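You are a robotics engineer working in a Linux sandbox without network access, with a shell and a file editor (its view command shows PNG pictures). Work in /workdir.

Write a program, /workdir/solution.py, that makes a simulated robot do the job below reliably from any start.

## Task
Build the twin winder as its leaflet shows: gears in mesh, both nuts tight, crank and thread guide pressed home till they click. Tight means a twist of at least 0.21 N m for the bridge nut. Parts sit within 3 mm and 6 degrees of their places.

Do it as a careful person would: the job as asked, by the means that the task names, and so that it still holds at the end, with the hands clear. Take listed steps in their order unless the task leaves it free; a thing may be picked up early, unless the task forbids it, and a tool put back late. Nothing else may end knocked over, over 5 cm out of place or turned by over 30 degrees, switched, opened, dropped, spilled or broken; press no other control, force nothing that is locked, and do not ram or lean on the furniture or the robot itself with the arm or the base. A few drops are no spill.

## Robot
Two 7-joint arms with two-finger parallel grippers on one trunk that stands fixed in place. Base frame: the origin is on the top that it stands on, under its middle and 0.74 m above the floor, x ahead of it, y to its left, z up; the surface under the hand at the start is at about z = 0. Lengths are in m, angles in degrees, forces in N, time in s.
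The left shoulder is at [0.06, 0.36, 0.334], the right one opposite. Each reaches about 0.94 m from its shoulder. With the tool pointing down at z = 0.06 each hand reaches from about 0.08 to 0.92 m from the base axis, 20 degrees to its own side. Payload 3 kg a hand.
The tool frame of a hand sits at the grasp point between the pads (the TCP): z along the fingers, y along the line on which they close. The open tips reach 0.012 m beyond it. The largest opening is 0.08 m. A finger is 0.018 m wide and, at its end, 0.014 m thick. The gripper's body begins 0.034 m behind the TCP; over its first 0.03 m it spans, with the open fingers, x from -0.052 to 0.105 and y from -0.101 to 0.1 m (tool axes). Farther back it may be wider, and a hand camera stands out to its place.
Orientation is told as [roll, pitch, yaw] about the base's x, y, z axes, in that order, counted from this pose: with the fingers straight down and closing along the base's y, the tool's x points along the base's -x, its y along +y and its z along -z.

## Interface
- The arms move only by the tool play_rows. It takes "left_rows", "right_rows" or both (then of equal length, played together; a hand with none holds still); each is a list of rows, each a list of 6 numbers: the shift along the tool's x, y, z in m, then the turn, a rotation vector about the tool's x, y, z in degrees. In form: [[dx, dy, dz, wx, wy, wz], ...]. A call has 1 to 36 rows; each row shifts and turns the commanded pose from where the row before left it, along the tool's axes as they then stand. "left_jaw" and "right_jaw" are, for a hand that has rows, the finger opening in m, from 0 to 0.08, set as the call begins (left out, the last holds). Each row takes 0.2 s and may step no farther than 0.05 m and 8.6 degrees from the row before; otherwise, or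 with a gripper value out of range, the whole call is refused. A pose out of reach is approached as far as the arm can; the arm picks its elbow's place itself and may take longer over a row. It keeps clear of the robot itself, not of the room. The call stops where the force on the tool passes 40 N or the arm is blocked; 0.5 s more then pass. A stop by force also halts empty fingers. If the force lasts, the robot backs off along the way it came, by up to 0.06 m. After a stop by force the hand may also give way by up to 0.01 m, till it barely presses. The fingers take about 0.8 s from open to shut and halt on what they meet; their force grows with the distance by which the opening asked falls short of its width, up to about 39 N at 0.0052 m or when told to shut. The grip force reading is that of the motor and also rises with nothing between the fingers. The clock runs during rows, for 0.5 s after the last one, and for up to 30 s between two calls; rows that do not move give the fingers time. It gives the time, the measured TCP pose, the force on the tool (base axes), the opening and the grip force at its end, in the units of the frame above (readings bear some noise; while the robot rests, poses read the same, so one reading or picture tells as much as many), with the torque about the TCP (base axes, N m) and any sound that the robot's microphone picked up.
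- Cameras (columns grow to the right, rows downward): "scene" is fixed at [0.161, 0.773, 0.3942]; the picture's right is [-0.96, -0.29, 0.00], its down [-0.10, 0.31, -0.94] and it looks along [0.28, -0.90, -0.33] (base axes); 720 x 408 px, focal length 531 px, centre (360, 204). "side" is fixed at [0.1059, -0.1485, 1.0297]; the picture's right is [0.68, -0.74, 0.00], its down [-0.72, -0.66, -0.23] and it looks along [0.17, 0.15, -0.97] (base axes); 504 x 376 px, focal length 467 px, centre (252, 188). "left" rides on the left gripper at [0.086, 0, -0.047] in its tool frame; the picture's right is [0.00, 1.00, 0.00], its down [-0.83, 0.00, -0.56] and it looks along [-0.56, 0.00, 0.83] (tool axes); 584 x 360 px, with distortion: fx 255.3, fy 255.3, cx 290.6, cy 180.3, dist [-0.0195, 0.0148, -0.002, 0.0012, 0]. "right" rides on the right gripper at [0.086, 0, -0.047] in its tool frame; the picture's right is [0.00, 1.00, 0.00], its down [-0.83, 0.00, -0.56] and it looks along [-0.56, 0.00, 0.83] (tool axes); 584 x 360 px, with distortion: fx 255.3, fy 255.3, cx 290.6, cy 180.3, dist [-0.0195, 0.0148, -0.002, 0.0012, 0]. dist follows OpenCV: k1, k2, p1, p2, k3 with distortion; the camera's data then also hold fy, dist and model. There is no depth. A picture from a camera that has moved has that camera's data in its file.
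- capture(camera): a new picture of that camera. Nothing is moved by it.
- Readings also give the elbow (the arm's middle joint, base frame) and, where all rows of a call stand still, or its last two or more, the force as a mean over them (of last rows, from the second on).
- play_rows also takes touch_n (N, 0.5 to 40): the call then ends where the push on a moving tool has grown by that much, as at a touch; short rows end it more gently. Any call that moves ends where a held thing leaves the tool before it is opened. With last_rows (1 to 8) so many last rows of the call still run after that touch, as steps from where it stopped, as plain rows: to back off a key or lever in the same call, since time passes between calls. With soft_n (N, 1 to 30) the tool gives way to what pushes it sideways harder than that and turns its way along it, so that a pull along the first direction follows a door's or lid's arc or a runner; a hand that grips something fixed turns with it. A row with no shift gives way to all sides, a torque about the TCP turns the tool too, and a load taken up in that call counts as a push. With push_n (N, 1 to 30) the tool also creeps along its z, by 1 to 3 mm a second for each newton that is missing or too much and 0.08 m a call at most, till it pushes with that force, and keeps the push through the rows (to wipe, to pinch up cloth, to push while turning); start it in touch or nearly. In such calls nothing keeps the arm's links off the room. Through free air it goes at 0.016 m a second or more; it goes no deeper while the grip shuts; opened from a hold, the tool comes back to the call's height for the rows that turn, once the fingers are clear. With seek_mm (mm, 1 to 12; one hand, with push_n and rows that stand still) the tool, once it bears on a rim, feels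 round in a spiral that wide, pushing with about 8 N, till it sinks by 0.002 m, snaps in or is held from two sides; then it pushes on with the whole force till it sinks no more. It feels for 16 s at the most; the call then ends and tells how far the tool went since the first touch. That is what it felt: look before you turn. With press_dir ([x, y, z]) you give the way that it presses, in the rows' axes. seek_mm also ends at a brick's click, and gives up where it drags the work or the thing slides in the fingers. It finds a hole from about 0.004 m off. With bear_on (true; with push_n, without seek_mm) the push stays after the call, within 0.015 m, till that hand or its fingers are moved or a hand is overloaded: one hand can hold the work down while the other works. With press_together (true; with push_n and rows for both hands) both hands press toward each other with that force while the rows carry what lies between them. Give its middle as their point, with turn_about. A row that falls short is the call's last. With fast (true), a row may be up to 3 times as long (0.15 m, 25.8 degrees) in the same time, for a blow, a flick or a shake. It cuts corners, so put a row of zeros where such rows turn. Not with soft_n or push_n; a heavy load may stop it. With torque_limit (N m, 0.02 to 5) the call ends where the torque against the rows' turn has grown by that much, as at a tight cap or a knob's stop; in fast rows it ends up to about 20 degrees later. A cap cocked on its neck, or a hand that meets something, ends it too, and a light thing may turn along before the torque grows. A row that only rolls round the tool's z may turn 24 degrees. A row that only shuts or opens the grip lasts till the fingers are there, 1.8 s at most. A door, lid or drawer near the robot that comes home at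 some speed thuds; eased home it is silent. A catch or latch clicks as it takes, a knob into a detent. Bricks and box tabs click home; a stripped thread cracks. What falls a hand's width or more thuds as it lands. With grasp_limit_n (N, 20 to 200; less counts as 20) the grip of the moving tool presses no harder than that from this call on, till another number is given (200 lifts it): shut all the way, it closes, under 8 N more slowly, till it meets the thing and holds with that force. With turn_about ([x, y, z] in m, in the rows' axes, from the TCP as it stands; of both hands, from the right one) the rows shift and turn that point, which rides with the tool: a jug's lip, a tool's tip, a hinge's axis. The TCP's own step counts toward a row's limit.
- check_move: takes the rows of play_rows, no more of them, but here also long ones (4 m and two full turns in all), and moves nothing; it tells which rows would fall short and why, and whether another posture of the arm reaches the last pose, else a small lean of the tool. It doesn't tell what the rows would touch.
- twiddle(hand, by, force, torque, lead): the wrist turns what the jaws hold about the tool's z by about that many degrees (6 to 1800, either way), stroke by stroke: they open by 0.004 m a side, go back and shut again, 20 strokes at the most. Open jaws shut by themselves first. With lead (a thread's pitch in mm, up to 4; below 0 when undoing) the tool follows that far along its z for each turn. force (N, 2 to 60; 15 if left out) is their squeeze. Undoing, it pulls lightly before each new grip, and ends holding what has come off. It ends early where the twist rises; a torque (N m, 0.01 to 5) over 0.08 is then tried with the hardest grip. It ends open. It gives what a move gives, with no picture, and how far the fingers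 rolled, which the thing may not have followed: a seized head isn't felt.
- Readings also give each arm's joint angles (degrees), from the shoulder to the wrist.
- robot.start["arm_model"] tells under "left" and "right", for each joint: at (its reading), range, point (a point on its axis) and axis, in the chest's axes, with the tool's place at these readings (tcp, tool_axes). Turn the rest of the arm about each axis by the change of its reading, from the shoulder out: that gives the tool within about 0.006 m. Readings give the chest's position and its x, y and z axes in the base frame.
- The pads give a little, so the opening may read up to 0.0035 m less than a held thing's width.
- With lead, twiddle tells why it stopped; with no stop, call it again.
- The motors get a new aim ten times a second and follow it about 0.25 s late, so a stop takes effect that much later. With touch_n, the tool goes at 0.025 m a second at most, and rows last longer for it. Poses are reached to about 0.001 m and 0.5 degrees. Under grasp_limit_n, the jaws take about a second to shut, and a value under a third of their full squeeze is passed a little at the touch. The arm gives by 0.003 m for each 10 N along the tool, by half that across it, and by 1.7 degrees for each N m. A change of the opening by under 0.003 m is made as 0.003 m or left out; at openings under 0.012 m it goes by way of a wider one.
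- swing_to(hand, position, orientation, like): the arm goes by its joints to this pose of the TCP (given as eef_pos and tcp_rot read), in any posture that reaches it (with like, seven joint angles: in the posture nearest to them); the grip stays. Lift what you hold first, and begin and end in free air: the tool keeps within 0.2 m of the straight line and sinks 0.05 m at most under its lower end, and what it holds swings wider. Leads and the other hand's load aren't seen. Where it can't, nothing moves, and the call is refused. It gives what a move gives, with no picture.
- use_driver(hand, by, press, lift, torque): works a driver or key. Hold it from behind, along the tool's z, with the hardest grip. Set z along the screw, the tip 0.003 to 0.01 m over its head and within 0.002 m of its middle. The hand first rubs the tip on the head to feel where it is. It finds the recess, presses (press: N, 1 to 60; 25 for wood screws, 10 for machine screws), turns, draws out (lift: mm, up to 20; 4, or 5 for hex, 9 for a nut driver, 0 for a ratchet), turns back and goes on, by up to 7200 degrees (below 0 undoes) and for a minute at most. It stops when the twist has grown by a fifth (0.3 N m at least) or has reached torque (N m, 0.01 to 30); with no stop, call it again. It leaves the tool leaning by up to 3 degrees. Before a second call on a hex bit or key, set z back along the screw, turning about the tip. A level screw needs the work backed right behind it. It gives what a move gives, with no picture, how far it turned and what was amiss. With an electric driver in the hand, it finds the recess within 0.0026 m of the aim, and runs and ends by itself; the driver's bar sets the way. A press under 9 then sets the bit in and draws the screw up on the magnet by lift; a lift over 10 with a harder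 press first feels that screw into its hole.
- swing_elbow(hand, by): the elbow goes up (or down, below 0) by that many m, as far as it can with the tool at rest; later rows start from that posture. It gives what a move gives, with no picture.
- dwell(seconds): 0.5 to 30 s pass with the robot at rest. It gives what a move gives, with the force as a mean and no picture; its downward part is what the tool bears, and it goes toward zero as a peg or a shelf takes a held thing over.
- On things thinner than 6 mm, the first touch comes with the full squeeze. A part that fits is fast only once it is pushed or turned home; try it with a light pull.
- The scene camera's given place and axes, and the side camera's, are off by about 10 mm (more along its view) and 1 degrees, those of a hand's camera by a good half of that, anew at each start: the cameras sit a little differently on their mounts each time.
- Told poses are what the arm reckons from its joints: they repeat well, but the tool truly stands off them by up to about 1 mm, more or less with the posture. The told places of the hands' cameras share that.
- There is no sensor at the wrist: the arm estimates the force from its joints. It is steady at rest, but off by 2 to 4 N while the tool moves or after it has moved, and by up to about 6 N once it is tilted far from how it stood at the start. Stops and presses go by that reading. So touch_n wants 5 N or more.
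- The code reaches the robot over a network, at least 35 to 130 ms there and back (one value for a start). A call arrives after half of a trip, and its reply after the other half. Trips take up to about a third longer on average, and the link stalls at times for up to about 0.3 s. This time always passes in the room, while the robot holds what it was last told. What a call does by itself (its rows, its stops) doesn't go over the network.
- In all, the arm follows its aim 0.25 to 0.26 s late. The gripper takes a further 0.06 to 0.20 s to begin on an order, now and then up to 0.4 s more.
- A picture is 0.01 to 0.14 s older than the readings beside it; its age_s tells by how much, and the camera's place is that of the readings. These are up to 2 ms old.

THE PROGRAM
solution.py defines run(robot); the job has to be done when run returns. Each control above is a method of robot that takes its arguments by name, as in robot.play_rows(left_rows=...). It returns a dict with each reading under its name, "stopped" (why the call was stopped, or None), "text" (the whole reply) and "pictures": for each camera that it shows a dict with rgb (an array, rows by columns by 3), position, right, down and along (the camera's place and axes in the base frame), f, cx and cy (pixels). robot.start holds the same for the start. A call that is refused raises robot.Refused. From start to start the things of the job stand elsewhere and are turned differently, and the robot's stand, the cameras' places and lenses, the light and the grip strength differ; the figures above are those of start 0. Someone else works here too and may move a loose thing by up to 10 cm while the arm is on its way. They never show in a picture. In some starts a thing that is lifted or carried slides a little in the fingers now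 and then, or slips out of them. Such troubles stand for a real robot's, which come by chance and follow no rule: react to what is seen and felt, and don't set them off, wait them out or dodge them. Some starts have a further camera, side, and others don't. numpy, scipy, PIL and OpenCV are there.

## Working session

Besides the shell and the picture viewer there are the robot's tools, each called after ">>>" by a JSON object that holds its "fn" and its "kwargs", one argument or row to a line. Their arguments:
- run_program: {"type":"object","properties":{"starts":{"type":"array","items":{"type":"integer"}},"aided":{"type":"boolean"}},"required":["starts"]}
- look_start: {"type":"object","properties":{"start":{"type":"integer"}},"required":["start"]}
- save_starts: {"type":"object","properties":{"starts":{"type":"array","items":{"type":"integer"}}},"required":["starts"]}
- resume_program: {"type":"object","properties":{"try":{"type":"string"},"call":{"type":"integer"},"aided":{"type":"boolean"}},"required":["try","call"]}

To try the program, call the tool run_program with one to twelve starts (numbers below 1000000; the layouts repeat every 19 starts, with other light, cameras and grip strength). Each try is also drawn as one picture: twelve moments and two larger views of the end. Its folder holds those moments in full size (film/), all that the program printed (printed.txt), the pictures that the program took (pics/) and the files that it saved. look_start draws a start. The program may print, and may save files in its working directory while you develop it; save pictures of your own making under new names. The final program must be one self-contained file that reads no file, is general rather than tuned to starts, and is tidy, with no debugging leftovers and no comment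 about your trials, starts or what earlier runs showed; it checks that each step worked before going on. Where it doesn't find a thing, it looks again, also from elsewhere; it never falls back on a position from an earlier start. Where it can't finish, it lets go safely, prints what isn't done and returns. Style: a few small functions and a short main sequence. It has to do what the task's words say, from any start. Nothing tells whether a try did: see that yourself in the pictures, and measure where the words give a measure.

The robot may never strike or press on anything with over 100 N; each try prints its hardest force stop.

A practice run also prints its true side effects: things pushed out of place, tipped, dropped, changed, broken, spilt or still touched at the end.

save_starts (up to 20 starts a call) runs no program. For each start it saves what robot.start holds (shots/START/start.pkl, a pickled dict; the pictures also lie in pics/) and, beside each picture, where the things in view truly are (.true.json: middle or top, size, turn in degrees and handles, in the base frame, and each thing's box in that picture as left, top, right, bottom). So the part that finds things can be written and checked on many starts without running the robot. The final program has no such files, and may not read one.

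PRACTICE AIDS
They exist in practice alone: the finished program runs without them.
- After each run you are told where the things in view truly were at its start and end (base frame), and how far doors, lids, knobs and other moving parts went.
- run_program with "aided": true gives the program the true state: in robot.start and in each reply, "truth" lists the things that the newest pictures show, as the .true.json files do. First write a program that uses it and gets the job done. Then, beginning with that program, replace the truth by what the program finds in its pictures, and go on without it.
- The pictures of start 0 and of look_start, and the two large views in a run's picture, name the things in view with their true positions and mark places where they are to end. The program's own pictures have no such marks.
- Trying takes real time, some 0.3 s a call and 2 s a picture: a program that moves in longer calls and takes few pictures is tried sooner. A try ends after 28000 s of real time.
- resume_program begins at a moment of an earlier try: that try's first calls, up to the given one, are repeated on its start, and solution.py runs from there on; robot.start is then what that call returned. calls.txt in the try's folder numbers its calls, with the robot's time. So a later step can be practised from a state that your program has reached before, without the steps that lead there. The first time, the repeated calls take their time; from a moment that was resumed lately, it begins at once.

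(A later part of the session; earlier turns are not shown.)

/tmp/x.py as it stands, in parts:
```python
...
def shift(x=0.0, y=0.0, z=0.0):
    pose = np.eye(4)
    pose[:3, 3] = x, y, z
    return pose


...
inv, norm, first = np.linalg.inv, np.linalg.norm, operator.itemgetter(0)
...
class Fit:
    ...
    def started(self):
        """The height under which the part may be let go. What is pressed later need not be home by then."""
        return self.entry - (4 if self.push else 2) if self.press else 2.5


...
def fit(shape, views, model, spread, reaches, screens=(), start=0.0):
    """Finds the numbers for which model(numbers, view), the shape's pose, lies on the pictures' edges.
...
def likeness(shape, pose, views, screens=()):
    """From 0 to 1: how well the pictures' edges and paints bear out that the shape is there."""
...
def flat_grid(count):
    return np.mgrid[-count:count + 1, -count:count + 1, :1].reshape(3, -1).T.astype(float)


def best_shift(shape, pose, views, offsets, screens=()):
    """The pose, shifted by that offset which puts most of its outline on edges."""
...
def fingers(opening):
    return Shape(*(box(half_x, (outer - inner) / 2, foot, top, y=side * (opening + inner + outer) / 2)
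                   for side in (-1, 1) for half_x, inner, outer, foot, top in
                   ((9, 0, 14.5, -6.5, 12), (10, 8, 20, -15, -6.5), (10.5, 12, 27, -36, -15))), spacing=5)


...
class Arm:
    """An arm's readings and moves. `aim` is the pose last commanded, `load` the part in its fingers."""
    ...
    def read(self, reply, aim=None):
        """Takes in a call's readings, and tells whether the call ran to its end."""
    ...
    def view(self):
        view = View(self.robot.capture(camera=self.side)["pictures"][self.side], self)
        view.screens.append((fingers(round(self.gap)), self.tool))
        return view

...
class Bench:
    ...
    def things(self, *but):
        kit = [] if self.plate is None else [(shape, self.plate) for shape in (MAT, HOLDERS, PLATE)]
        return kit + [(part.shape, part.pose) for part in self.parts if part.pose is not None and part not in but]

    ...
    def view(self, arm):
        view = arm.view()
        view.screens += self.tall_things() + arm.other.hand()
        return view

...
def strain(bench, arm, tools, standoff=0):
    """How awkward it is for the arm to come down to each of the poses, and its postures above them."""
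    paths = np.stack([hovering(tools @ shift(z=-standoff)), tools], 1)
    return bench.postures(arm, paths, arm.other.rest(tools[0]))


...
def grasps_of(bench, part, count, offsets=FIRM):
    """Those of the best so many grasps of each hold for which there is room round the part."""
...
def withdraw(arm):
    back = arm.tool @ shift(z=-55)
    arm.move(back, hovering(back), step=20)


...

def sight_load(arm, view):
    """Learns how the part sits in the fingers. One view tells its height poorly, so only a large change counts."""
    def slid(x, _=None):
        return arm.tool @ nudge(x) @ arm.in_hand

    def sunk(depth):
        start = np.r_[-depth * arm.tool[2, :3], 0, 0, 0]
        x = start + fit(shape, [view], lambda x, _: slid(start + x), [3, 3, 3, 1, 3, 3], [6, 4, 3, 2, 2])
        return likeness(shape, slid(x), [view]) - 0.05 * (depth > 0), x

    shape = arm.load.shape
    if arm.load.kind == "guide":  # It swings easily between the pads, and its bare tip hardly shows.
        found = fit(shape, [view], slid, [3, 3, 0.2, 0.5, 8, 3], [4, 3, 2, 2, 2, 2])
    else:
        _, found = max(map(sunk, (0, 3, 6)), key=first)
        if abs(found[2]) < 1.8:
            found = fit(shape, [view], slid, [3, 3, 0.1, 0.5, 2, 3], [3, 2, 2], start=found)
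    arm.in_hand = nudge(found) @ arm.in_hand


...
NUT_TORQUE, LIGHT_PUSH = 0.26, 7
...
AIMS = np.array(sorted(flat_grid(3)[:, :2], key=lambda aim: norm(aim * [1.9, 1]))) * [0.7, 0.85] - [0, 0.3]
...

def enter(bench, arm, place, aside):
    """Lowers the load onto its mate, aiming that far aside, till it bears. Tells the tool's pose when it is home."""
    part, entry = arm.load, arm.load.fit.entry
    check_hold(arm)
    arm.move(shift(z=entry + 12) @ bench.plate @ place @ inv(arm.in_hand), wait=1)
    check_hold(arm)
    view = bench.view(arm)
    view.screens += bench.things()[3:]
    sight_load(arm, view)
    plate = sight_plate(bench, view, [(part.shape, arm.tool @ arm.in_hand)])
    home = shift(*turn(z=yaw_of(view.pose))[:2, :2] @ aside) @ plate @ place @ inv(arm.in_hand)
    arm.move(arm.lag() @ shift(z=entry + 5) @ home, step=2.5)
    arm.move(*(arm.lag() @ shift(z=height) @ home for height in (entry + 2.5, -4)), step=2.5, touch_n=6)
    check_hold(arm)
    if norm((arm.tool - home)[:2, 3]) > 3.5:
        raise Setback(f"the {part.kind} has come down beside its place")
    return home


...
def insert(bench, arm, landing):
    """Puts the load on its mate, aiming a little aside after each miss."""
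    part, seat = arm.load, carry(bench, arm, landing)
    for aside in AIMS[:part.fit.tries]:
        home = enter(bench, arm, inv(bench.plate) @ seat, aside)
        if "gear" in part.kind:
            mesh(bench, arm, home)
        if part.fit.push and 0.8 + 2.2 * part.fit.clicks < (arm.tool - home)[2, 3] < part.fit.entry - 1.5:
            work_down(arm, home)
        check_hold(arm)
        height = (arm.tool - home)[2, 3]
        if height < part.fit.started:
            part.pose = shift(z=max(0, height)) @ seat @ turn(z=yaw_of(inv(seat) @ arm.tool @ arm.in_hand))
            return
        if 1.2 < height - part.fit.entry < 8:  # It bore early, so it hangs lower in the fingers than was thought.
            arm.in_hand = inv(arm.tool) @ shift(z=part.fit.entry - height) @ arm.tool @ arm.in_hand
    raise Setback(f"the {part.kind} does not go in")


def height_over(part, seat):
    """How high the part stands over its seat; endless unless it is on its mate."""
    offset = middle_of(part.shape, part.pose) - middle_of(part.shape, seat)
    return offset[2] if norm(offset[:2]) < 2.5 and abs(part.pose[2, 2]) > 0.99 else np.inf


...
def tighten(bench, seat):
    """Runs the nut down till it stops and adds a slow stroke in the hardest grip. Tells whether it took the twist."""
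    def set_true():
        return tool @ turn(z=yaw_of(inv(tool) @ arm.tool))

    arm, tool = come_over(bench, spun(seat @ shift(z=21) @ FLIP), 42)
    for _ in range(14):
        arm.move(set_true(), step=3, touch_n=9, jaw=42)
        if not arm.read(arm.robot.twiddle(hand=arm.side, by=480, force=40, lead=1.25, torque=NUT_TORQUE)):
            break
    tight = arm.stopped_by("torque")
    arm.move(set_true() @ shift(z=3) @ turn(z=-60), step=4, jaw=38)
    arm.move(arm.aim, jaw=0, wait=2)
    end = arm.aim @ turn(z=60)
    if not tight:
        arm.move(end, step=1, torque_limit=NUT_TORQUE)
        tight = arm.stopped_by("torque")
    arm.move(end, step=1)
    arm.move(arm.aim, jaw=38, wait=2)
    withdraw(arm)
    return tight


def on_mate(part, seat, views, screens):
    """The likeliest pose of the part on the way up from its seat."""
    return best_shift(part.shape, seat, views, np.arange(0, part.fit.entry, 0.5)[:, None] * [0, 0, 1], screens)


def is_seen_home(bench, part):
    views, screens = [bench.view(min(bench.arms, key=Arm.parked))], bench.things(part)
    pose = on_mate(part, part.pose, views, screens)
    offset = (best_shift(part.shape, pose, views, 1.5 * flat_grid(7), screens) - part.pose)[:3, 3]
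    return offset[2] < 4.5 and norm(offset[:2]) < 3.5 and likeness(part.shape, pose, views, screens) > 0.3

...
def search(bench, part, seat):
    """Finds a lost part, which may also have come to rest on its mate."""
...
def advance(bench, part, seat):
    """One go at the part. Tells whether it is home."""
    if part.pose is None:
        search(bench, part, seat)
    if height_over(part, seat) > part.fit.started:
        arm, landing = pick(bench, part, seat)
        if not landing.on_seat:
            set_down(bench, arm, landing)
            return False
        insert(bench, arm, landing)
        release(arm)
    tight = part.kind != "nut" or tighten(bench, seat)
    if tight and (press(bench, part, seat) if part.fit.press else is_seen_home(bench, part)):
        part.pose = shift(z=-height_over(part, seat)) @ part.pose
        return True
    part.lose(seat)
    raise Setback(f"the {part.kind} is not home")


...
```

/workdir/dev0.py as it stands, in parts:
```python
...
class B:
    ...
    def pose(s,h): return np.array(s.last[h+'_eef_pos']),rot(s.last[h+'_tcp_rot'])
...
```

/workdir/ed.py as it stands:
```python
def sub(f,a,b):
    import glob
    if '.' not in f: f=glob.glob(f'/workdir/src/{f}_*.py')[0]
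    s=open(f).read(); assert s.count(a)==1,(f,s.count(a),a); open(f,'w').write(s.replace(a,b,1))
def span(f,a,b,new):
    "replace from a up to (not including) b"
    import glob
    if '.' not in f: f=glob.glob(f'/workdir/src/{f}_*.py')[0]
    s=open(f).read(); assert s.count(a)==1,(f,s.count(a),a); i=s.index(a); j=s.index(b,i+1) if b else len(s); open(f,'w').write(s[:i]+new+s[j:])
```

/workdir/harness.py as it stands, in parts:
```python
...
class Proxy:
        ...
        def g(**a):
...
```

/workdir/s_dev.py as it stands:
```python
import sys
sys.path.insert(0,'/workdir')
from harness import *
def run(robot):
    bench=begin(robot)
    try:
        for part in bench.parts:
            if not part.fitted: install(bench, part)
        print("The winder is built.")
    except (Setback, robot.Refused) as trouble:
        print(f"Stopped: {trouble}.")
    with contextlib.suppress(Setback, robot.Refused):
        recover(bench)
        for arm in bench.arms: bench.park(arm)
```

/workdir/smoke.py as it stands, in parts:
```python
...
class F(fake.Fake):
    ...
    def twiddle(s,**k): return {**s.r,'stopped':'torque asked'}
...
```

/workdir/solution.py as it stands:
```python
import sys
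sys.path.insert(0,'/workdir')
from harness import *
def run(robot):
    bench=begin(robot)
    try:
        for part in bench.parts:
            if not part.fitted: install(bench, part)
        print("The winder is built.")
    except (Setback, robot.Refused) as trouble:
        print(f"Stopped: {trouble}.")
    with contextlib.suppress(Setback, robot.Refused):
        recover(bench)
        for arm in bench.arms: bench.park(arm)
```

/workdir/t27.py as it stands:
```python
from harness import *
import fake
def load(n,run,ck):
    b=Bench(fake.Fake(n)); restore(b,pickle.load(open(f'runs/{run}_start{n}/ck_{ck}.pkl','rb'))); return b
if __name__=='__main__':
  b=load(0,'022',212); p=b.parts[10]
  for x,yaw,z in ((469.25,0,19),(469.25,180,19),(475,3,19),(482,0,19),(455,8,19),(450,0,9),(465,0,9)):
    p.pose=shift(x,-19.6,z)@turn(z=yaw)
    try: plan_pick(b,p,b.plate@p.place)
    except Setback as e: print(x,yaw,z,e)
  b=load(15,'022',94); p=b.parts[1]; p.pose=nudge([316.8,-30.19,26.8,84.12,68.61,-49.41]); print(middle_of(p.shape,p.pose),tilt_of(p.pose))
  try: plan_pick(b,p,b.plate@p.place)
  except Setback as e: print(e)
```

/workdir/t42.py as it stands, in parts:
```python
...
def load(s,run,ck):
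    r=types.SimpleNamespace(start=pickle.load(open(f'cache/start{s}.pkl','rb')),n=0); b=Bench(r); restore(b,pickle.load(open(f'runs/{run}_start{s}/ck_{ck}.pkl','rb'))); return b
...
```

```bash
cd /workdir && export OMP_NUM_THREADS=1 OPENBLAS_NUM_THREADS=1 && sed -n 43,146p src/f_arm.py && cat > t60.py <<'E'
from t42 import *
b=load(76,'049',411); p=b.parts[-2]; p.pose=shift(106.23,-260.94,0)
for off,c in ((FIRM,1500),(SCANT,10000)):
    G=list(grasps_of(b,p,c,off)); print(len(G))
    if not G: continue
    G=sorted(G,key=lambda g:g.cost)[:300]; T=p.pose@np.array([g.tool for g in G])
    for arm in b.arms:
        e,j=strain(b,arm,T,STANDOFF); k=np.argmin(e+[g.cost for g in G]); print(arm.side,np.isfinite(e).sum(),G[0].cost,G[k].cost,e[k],j[k],T[k][:3,2])
E
time python3 t60.py; python3 - <<'E'
import glob,re,numpy as np
R=[]
for d in sorted(glob.glob('/workdir/runs/0[34][0-9]_start*')):
    if not re.search(r'0(34|44|48|49)_',d): continue
    T=open(d+'/log.txt').read()
    for seg in re.split(r'\n(?=plan )',T)[1:]:
        m=re.search(r'  free \[(.*)\]\n  hand \[(.*)\] (\S+)\n  plate',seg)
        if not m: continue
        f,h=(np.array(m[i].split(),float) for i in (1,2))
        if abs(f[2])>.9: R.append((f[2],h[0],h[2],m[3],seg.split('[')[0][5:],d[-11:],' | '.join(' '.join(re.findall(r'height (\S+)',t)[:1]) for t in seg.split('  want')[1:])))
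for r in sorted(R): print(*r)
E
```

```text
class Chain:
    """One arm's kinematics, with balls for its links. Joint angles come in batches."""

    def __init__(self, model, chest):
        self.at, self.range = np.array(model["at"]), np.array(model["range"])
        self.points = apply(chest, np.multiply(model["point"], 1000))
        self.axes = unit(np.array(model["axis"]) @ chest[:3, :3].T)
        self.cross = np.cross(self.axes[:, None], -np.eye(3))
        self.tool = shift(*np.multiply(model["tcp"], 1000))
        self.tool[:3, :3] = Rotation.from_matrix(np.transpose(model["tool_axes"])).as_matrix()
        self.tool = chest @ self.tool
        shoulder, _, upper, elbow, wrist = self.points[:5]
        forearm = self.axes[4] * ((elbow - wrist) @ self.axes[4])
        outward = self.axes[5] * np.sign(np.cross(self.tool[:3, 3] - wrist, self.tool[:3, 2]) @ self.axes[5])
        balls = [*((0, shoulder + k * self.axes[1], 68) for k in (-70, 0, 70)), (0, shoulder - [0, 0, 100], 75),
                 *((2, shoulder + k * (upper - shoulder), 68) for k in (0.35, 0.6, 0.85)),
                 *((2, elbow + k * self.axes[3], 62) for k in (-55, 55)),
                 *((4, wrist + k * forearm, 60) for k in (0.85, 0.65)),
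                 *((4, wrist + k * forearm + out * outward, 50)
                   for k, out in ((0.45, 35), (0.22, 75), (0, 80), (0, 0))),
                 *((6, self.tool[:3, 3] - back * self.tool[:3, 2], 52) for back in (245, 170))]
        self.links, self.centres, self.radii = map(np.array, zip(*balls))
        self.foot = shift(*shoulder[:2])

    def motions(self, joints):
        """How each link has moved from where the model shows it."""
        angles = np.radians(joints - self.at)[..., None, None]
        moves = np.zeros((*joints.shape, 4, 4))
        moves[..., :3, :3] = np.eye(3) + np.sin(angles) * self.cross + (1 - np.cos(angles)) * (self.cross @ self.cross)
        moves[..., :3, 3] = self.points - (moves[..., :3, :3] @ self.points[..., None])[..., 0]
        moves[..., 3, 3] = 1
        for i in range(1, 7):
            moves[:, i] = moves[:, i - 1] @ moves[:, i]
        return moves

    def balls(self, joints):
        return apply(self.motions(joints)[:, self.links], self.centres[:, None])[:, :, 0]

    def margin(self, joints):
        return np.minimum(joints - self.range[:, 0], self.range[:, 1] - joints)

    def solve(self, targets, joints, rounds, relax=0.0):
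        """Joint angles for the tool poses and whether they reach. `relax` eases them away from their ends."""
        for i in range(rounds):
            moves = self.motions(joints)
            tool = moves[:, 6] @ self.tool
            miss = np.c_[(targets - tool)[:, :3, 3] / 300, np.radians(rotvec(targets[:, :3, :3] @ tool[:, :3, :3].mT))]
            axes = (moves[..., :3, :3] @ self.axes[..., None])[..., 0]
            levers = tool[:, None, :3, 3] - apply(moves, self.points[:, None])[:, :, 0]
            slopes = np.concatenate([np.cross(axes, levers) / 300, axes], -1)
            ease = np.exp((self.range[:, 0] - joints) / 12) - np.exp((joints - self.range[:, 1]) / 12)
            free = np.clip(self.margin(joints) / 25, 0.02, 1)[..., None] ** 2
            ease = (ease - joints * [0, 0, 0.002, 0, 0, 0, 0])[..., None] * relax * (i < rounds - 5)
            jacobian = np.swapaxes(slopes, 1, 2)
            push = np.linalg.solve(jacobian @ (free * slopes) + 0.0003 * np.eye(6), miss[..., None] - jacobian @ ease)
            step = np.degrees((ease + free * slopes @ push)[..., 0])
            joints = np.clip(joints + step / np.maximum(1, abs(step).max(1, keepdims=True) / 30),
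                             self.range[:, 0] + 2, self.range[:, 1] - 2)
        return joints, norm(miss, axis=1) < 0.004

    def seeds(self, targets):
        """A spread of postures that face the targets, as starting points for solve."""
        postures = np.array([[0, 10, 0, 130, 0, 40, 0], [0, 20, 0, 110, 70, 50, 0], [0, 20, 0, 110, -70, 50, 0],
                             *([0, lean, a, 155, b, 55, 0] for a in (-70, 70)
                               for lean, b in ((45, -1.2 * a), (-45, 1.2 * a)))], float)
        joints = np.tile(postures, (len(targets), 1))
        targets = np.repeat(targets, len(postures), 0)

        def bearing(poses):
            return np.degrees(np.arctan2(*(poses[:, 1::-1, 3] - self.points[0, 1::-1]).T))

        joints[:, 0] = wrapped((bearing(targets) - bearing(self.motions(joints)[:, 6] @ self.tool)) * self.axes[0, 2])
        rest = inv(self.motions(joints)[:, 6] @ self.tool) @ targets
        roll = np.degrees(np.arctan2(rest[:, 1, 0] - rest[:, 0, 1], rest[:, 0, 0] + rest[:, 1, 1]))
        middle = self.range[6].mean()
        joints[:, 6] = middle + wrapped(roll * (self.axes[6] @ self.tool[:3, 2]) - middle)
        return np.clip(joints, *self.range.T).reshape(-1, len(postures), 7)

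    def tools(self, joints):
        return self.motions(joints)[:, 6] @ self.tool

    def stages(self, start, end):
        """Postures between two, so close together that the tool goes nearly straight from one to the next."""
        way = self.tools(np.linspace(start, end, 13))[:, :3, 3]
        bulge = way - np.linspace(way[0], way[-1], 13)
        count = int(max(norm(bulge, axis=1).max() / 140, -bulge[:, 2].min() / 35) ** 0.5)
        return np.linspace(start, end, count + 2)[1:]

    def own_room(self, joints, furniture):
        """The least gap: from links to furniture, from wrist and hand to upper arm, from elbow to midline."""
        balls = self.balls(joints)
        gaps = [shape.distance(apply(inv(pose), balls[:, 7:])) - self.radii[7:] for shape, pose in furniture]
        gaps.append((norm(balls[:, 11:, None] - balls[:, None, :6], axis=-1) - self.radii[:6]).min(2) - self.radii[11:])
        gaps.append(PALM.distance(apply(inv(self.tools(joints)), balls[:, :6])) - self.radii[:6])
        gaps.append(balls[:, 7:9, 1] * np.sign(self.foot[1, 3]) - 55)
        return np.hstack(gaps).min(1)

    def shared_room(self, joints, other, other_joints):
        """The least gap between this arm and the other one, but for that between the two hands."""
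        mine, theirs = self.balls(joints), other.balls(other_joints)
        gaps = [(norm(mine[:, :, None] - theirs[:, None], axis=-1) - self.radii).min(2),
                PALM.distance(apply(inv(self.tools(joints)), theirs)),
                PALM.distance(apply(inv(other.tools(other_joints)), mine))]
        return (np.min(gaps, 0) - self.radii).min(1) - 14
0
0
-2.13 0.99 -2.13 0.39 green reel  034_start36 35.5
-1.99 2.03 -1.99 0.51 green reel  049_start88 43.6 | 40.8 | 40.4 | 40.9 | 40.7 | 40.8 | 7.1
-1.96 1.39 -1.96 0.46 red reel  044_start66 42.6 | 40.6 | -3.1
-1.87 1.64 -1.87 0.55 green reel  034_start40 20.1
-1.87 1.93 -1.87 0.44 red reel  034_start40 43.9 | 44.0 | 2.1
-1.86 0.54 -1.86 0.39 red reel  049_start85 42.0 | 43.3 | 40.2 | 40.7 | 40.8 | 40.6 | 34.5
-1.79 -0.34 -0.0 0.38 red reel  049_start88 -0.5
-1.67 -0.47 -0.01 0.34 red reel  049_start84 -0.3
-1.64 -1.18 -0.01 0.36 red reel  049_start91 0.3
-1.62 -0.74 -0.0 0.55 green reel  049_start83 -0.2
-1.62 -0.39 -0.0 0.37 big gear  049_start81 -0.3
-1.62 -0.38 -0.0 0.49 big gear  048_start79 0.2
-1.58 -0.1 -0.01 0.33 red reel  048_start71 -0.0
-1.56 -0.01 -0.0 0.41 red reel  044_start65 0.4
-1.54 -0.34 -0.01 0.32 green reel  049_start87 0.1
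-1.52 0.15 -0.0 0.31 red reel  048_start79 -0.1
-1.51 -0.15 -0.01 0.34 green reel  049_start85 0.1
-1.5 -0.92 -0.01 0.44 red reel  048_start75 0.4
-1.46 1.27 -0.0 0.46 red reel  044_start63 -0.2
-1.4 -1.19 -0.0 0.61 idler gear  049_start82 -0.4
-1.39 0.27 -0.0 0.32 green reel  048_start79 5.2
-1.36 -2.02 -0.01 0.61 nut  034_start42 10.9 | 9.7 | 11.0 | 10.9 | 11.0 | 6.0
-1.34 -0.51 -0.0 0.61 red reel  048_start73 39.2
-1.34 -0.07 -0.01 0.33 green reel  048_start75 0.3
-1.3 -0.01 -0.01 0.45 big gear  044_start62 -0.0
-1.29 0.29 -0.0 0.62 red reel  049_start83 28.8
-1.28 -0.01 -0.01 0.63 big gear  044_start66 0.8
-1.27 0.03 -0.0 0.46 red reel  034_start46 -0.2
-1.26 0.35 -0.0 0.35 green reel  049_start90 0.0
-1.25 0.09 -0.0 0.34 red reel  034_start41 -0.1
-1.24 -0.35 -0.01 0.4 big gear  048_start73 0.1
-1.23 0.1 -0.0 0.63 red reel  044_start54 -1.0
-1.21 -0.74 -0.0 0.67 spacer  034_start43 50.1 | 51.7 | -0.6
-1.2 -0.58 -0.0 0.47 red reel  049_start90 40.1 | 40.4 | 0.2
-1.2 -0.3 -0.0 0.32 red reel  049_start86 0.2
-1.2 -0.03 -0.01 0.65 big gear  034_start49 -0.0
-1.19 -1.31 -0.0 0.73 nut  044_start54 6.9
-1.18 0.47 -0.01 0.31 red reel  048_start69 0.2
-1.14 0.34 -0.0 0.56 idler gear  044_start55 -0.4
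-1.12 0.17 -0.01 0.48 big gear  034_start41 -0.0
-1.12 0.2 0.0 0.33 green reel  044_start63 -0.0
-1.1 0.01 0.0 0.31 green reel  044_start65 0.4
-1.09 -1.97 -0.01 0.65 spindle gear  048_start75 -0.4
-1.09 -0.12 -0.01 0.54 big gear  044_start65 0.5
-1.08 -1.4 -0.0 0.33 crank  049_start82 1.4
-1.08 -0.31 -0.01 0.34 big gear  044_start54 0.1
-1.08 -0.3 -0.0 0.36 red reel  044_start53 3.9
-1.07 -1.26 -0.01 0.34 red reel  048_start72 0.4
-1.07 -0.64 -0.01 0.28 green reel  049_start86 -0.0
-1.07 -0.37 -0.01 0.35 green reel  044_start68 39.3
-1.06 -0.13 -0.01 0.52 big gear  049_start87 -0.2
-1.04 -0.9 -0.01 0.46 green reel  048_start76 -0.0
-1.04 -0.18 -0.01 0.62 big gear  049_start85 -0.1
-1.03 -0.42 -0.01 0.38 big gear  034_start35 0.2
-1.03 0.16 -0.0 0.36 green reel  034_start49 0.5
-1.02 -0.24 -0.01 0.31 green reel  044_start62 -0.4
-1.01 0.01 -0.01 0.63 big gear  049_start83 -0.1
-1.01 0.15 -0.0 0.6 big gear  034_start47 0.1
-0.99 -2.03 -0.0 0.31 crank  048_start72 10.2 | 0.9
-0.99 0.08 -0.01 0.71 big gear  049_start88 0.1
-0.98 0.12 0.0 0.36 green reel  034_start43 39.8 | 41.4 | 0.1
-0.97 -1.3 -0.01 0.67 spindle gear  049_start82 11.3
-0.97 -0.1 -0.01 0.71 big gear  049_start76 -0.1
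-0.96 -0.58 -0.0 0.62 idler gear  048_start75 7.7
-0.96 0.04 -0.0 0.44 big gear  048_start80 0.3
-0.95 -0.65 -0.01 0.66 bar  049_start86 0.3
-0.95 -0.2 -0.01 0.58 green reel  049_start76 29.3
-0.94 -1.21 -0.0 0.53 red bobbin  049_start90 -0.3
-0.93 -1.54 -0.0 0.66 red bobbin  044_start54 -0.4
-0.93 0.31 -0.01 0.59 big gear  049_start84 -0.1
-0.93 0.6 -0.01 0.33 red reel  049_start89 0.4
-0.92 -1.22 -0.0 0.3 guide  034_start44 2.0
-0.91 -1.55 -0.01 0.53 idler gear  044_start62 1.0
0.91 -0.85 -0.0 0.33 spacer  049_start81 0.6
1.02 1.41 0.0 0.7 spindle gear  049_start86 0.7
1.03 1.6 0.01 0.51 crank  044_start55 2.5
1.05 0.31 0.0 0.65 bush  034_start49 0.2
1.44 1.83 0.0 0.59 spindle gear  048_start74 1.7
1.48 0.1 0.0 0.61 bush  049_start91 10.5 | 5.9
1.48 1.45 0.0 0.28 spacer  044_start55 52.2 | -0.3
1.55 2.55 0.01 0.7 bush  049_start90 11.5 | 6.6
1.56 2.88 0.01 0.69 nut  049_start84 14.5 | 10.9 | 10.6 | 5.4
1.64 1.98 0.0 0.51 crank  048_start79 1.6
1.79 2.1 0.01 0.52 green bobbin  048_start69 17.6 | -0.7
1.84 0.0 1.84 0.75 bush  049_start91 5.3
2.41 -0.04 2.41 0.59 spindle gear  034_start35 -0.2
2.52 -1.75 2.52 0.66 bush  049_start87 4.7
2.59 -0.89 2.59 0.71 spacer  044_start65 51.0 | 0.2
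2.76 0.01 2.76 0.68 green bobbin  044_start68 0.1
2.86 -0.41 2.86 0.59 spindle gear  049_start87 0.4
2.86 0.71 2.86 0.5 bush  044_start67 3.4
2.95 -1.4 2.95 0.65 bush  049_start87 -1.1
3.06 -0.99 3.06 0.59 spindle gear  048_start73 1.0
3.11 2.04 3.11 0.71 spindle gear  044_start67 0.1
3.12 -0.88 3.12 0.81 bush  034_start42 4.9
3.76 0.14 3.76 0.41 guide  034_start47 -1.3
5.29 -0.05 5.29 0.55 spindle gear  034_start35 -0.4
5.48 0.58 5.48 0.4 idler gear  049_start83 -4.3
real	0m11.786s
user	0m10.480s
sys	0m1.224s
```

```bash
cd /workdir && rm -rf src_049; cp -r src src_049; cat > e62.py <<'E'
from ed import *
sub('k','''def sight_load(arm, view):
    """Learns how the part sits in the fingers. One view tells its height poorly, so only a large change counts."""''','''def sight_load(arm, view, felt=False):
    """Learns how the part sits in the fingers. One view tells its height poorly, so a height that was felt stays."""''')
sub('k','- 0.05 * (depth > 0), x','- 0.05 * bool(depth), x')
sub('k','max(map(sunk, (0, 3, 6)), key=first)','max(map(sunk, (0, -3, 3) if felt else (0, 3, 6)), key=first)')
sub('k','if abs(found[2]) < 1.8:','if felt or found[2] < 1:')
sub('l','def enter(bench, arm, place, aside):\n    """Lowers the load onto its mate, aiming that far aside, till it bears. Tells the tool\'s pose when it is home."""','def enter(bench, arm, place, misses):\n    """Lowers the load onto its mate till it bears. Tells the pose that the tool has when the load is home."""')
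sub('l','    sight_load(arm, view)\n','    sight_load(arm, view, felt=misses > 0)\n')
sub('l','[:2, :2] @ aside)','[:2, :2] @ AIMS[misses])')
sub('l','for aside in AIMS[:part.fit.tries]:','for misses in range(part.fit.tries):')
sub('l','@ seat, aside)','@ seat, misses)')
sub('l','''        if not arm.read(arm.robot.twiddle(hand=arm.side, by=480, force=40, lead=1.25, torque=NUT_TORQUE)):
            break
''','''        turning = arm.read(arm.robot.twiddle(hand=arm.side, by=480, force=40, lead=1.25, torque=NUT_TORQUE))
        if arm.gap < 22:  # The fingers have closed on the bare post.
            withdraw(arm)
            return False
        if not turning:
            break
''')
span('l','def is_seen_home(',None,'''def is_seen_home(bench, part, seat):
    views, screens = [bench.view(min(bench.arms, key=Arm.parked))], bench.things(part)
    pose = on_mate(part, shift(z=-height_over(part, seat)) @ part.pose, views, screens)
    offset = (best_shift(part.shape, pose, views, 1.5 * flat_grid(7), screens) - seat)[:3, 3]
    log("  seated", round(likeness(part.shape, pose, views, screens), 2), offset)
    return offset[2] < 4.5 and norm(offset[:2]) < 3.5 and likeness(part.shape, pose, views, screens) > 0.3
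''')
sub('m','is_seen_home(bench, part))','is_seen_home(bench, part, seat))')
E
PYTHONPATH=. python3 e62.py; ./mk /tmp/x.py; python3 - <<'E'
import re,glob,numpy as np
def seg(s,kind,i=0):
    T=open(f'runs/049_start{s}/log.txt').read()
    return [m[1] for m in re.finditer(r'(.*?)== CHECKPOINT (\d+) ([\w ]+)',T,re.S) if m[3]==kind and 'SETBACK' in m[1]][i]
for s,k in ((81,'bush'),(85,'crank')):
  for l in seg(s,k).split('\n'):
    if re.search("plan|locate|SETB|found|touch_n': 9}|jaw': 0.0}",l): print(l[:150])
# later sights after a miss, and gear heights
for d in sorted(glob.glob('runs/04[89]_start*')):
    T=open(d+'/log.txt').read()
    for sg in re.split(r'\n(?=plan )',T)[1:]:
        H=[' '.join(re.findall(r'height (\S+)',t)) for t in sg.split('  want')[1:]]
        Z=[float(x.split()[2]) for x in re.findall(r'  hand \[(.*)\] \S+\n  plate',sg)]
        if ('gear' in sg[:20] and len(' '.join(H).split())>1) or any(abs(z)>1 for z in Z[1:]): print(d[5:],sg.split('[')[0][5:],' | '.join(H),[z for z in Z if abs(z)>1])
S=[(np.array(x.split(),float)) for d in glob.glob('runs/04[89]_start*') for x in re.findall(r'seated \S+ \[(.*)\]',open(d+'/log.txt').read())]
S=np.array(S); print(len(S),np.sort(np.hypot(S[:,0],S[:,1]))[-5:],np.sort(S[:,2])[-5:])
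E
```

```text
1697 lines; over 120 columns: 0
plan bush [248. 101.   9.] 0 seat 0 5.7 left slant 15 15 at [ 0. -1. 27.] 30 [ 49 -14   8 159  -6  48 -23]
  locate 0.51 [-0.09 -0.29 -0.  ] [-0. -0.  0.]
    #104 t221.2 w607 play_ l {'touch_n': 9} [247.8  99.9  35.9] F [-1.5, -0.3, 2.0] gap 30.1 STOP 9: touch
    #105 t222.8 w610 play_ l {'left_jaw': 0.0} [247.8  99.9  35.8] F [-1.3, -0.1, 1.7] gap 0.0 
SETBACK the fingers did not close on the bush
found bush [195.81  77.13   8.82  -0.    -0.     0.  ] 0.776075528439485
plan bush [196.  77.   9.] 0 seat 0 2.4 left slant 7 7 at [ 0. -0. 24.] 30 [ 63 -19   0 164   0  42   0]
  locate 0.77 [ 0.43  0.17 -0.03] [-0. -0.  0.]
    #124 t256.6 w643 play_ l {'touch_n': 9} [196.6  76.9  31.1] F [-3.1, 0.7, 0.0] gap 30.1 
    #125 t258.2 w647 play_ l {'left_jaw': 0.0} [196.7  76.9  31.1] F [-3.2, 0.6, 0.1] gap 14.7 
    #137 t287.3 w718 play_ l {'left_jaw': 0.0} [ 268.5 -139.7   59.3] F [-0.7, 0.0, 2.4] gap 0.0 
plan crank [ 515. -308.    7.] 50 seat 0 6.7 left slant 35 14 at [14.  3. 16.] 61 [ 38  61  44  65 -78  70 -85]
  locate 0.76 [ 0.08 -0.58 -0.27] [6.87 4.98 3.57]
    #533 t1342.3 w2771 play_ l {'touch_n': 9} [ 501.1 -323.8   23. ] F [-1.9, 0.4, -1.4] gap 61.4 STOP 9: touch
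SETBACK the fingers did not get round the crank
found crank [ 514.48 -307.19    8.77   48.25  -38.76  -78.16] 0.7789385505345108
plan crank [ 514. -307.    9.] 56 seat 0 8.9 right slant 34 22 at [13.  5. 17.] 61 [-102   31   89  154 -115   15  -94]
  locate 0.65 [-0.62  0.69 -0.75] [-0.38 -0.62  1.74]
    #555 t1386.8 w2818 play_ r {'touch_n': 9} [ 503.6 -323.1   22.7] F [0.0, 1.0, 1.2] gap 61.6 STOP 8: touch
    #556 t1388.2 w2825 play_ r {'right_jaw': 0.0} [ 503.6 -323.1   22.7] F [0.3, 1.3, 0.1] gap 46.6 
    #568 t1412.2 w2863 play_ r {'right_jaw': 0.0} [318.   30.6 128.3] F [0.6, 1.4, 0.1] gap 0.0 
048_start70 spindle gear  2.5 2.4 []
048_start71 idler gear  1.0 0.4 0.4 []
048_start71 big gear  0.8 0.8 []
048_start72 spindle gear  6.8 -0.5 []
048_start73 spindle gear  1.0 1.0 [3.06]
048_start74 spindle gear  1.7 1.6 []
048_start74 idler gear  8.5 0.9 0.9 []
048_start75 idler gear  7.7 0.6 []
048_start75 big gear  7.3 0.4 []
048_start77 idler gear  12.6 | -0.0 []
048_start78 big gear  7.9 1.0 1.0 []
049_start76 spindle gear  11.5 0.0 0.0 []
049_start81 idler gear  1.3 1.2 []
049_start82 spindle gear  11.3 -0.1 -0.1 []
049_start82 big gear  1.9 1.9 []
049_start84 nut  14.5 | 10.9 | 10.6 | 5.4 [5.44]
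049_start86 big gear  0.8 0.5 []
049_start89 spindle gear  1.6 1.5 []
049_start89 big gear  1.3 1.3 []
049_start91 bush  10.5 | 5.9 1.3 -1.1 -1.3 [2.36]
049_start91 big gear  15.0 | 2.4 2.4 []
119 [2.12132034 2.12132034 2.12132034 2.12132034 3.35410197] [2.5 3.  3.  4.  4. ]
```

```bash
cd /workdir && export OMP_NUM_THREADS=1 OPENBLAS_NUM_THREADS=1 && cat > e63.py <<'E'
from ed import *
sub('l','return offset[2] < 4.5 and','return offset[2] < 5 and')
sub('c','if self.press else 2.5','if self.press else 3')
E
PYTHONPATH=. python3 e63.py; ./mk /tmp/x.py; timeout 500 python3 smoke.py 5 2>&1 | tail -2; cp s_dev.py solution.py; rm -rf runs/034_start*/pics; df -h . | tail -1
```

```text
1697 lines; over 120 columns: 0
plan crank [ 359. -471.   19.] 91 air 0 8.4 right slant 20 112 at [14.  8. 10.] 61 [ -18  -17  -11  162   15   50 -149]
106 swings
/dev/vda        252G  7.2G   75G   9% /
```

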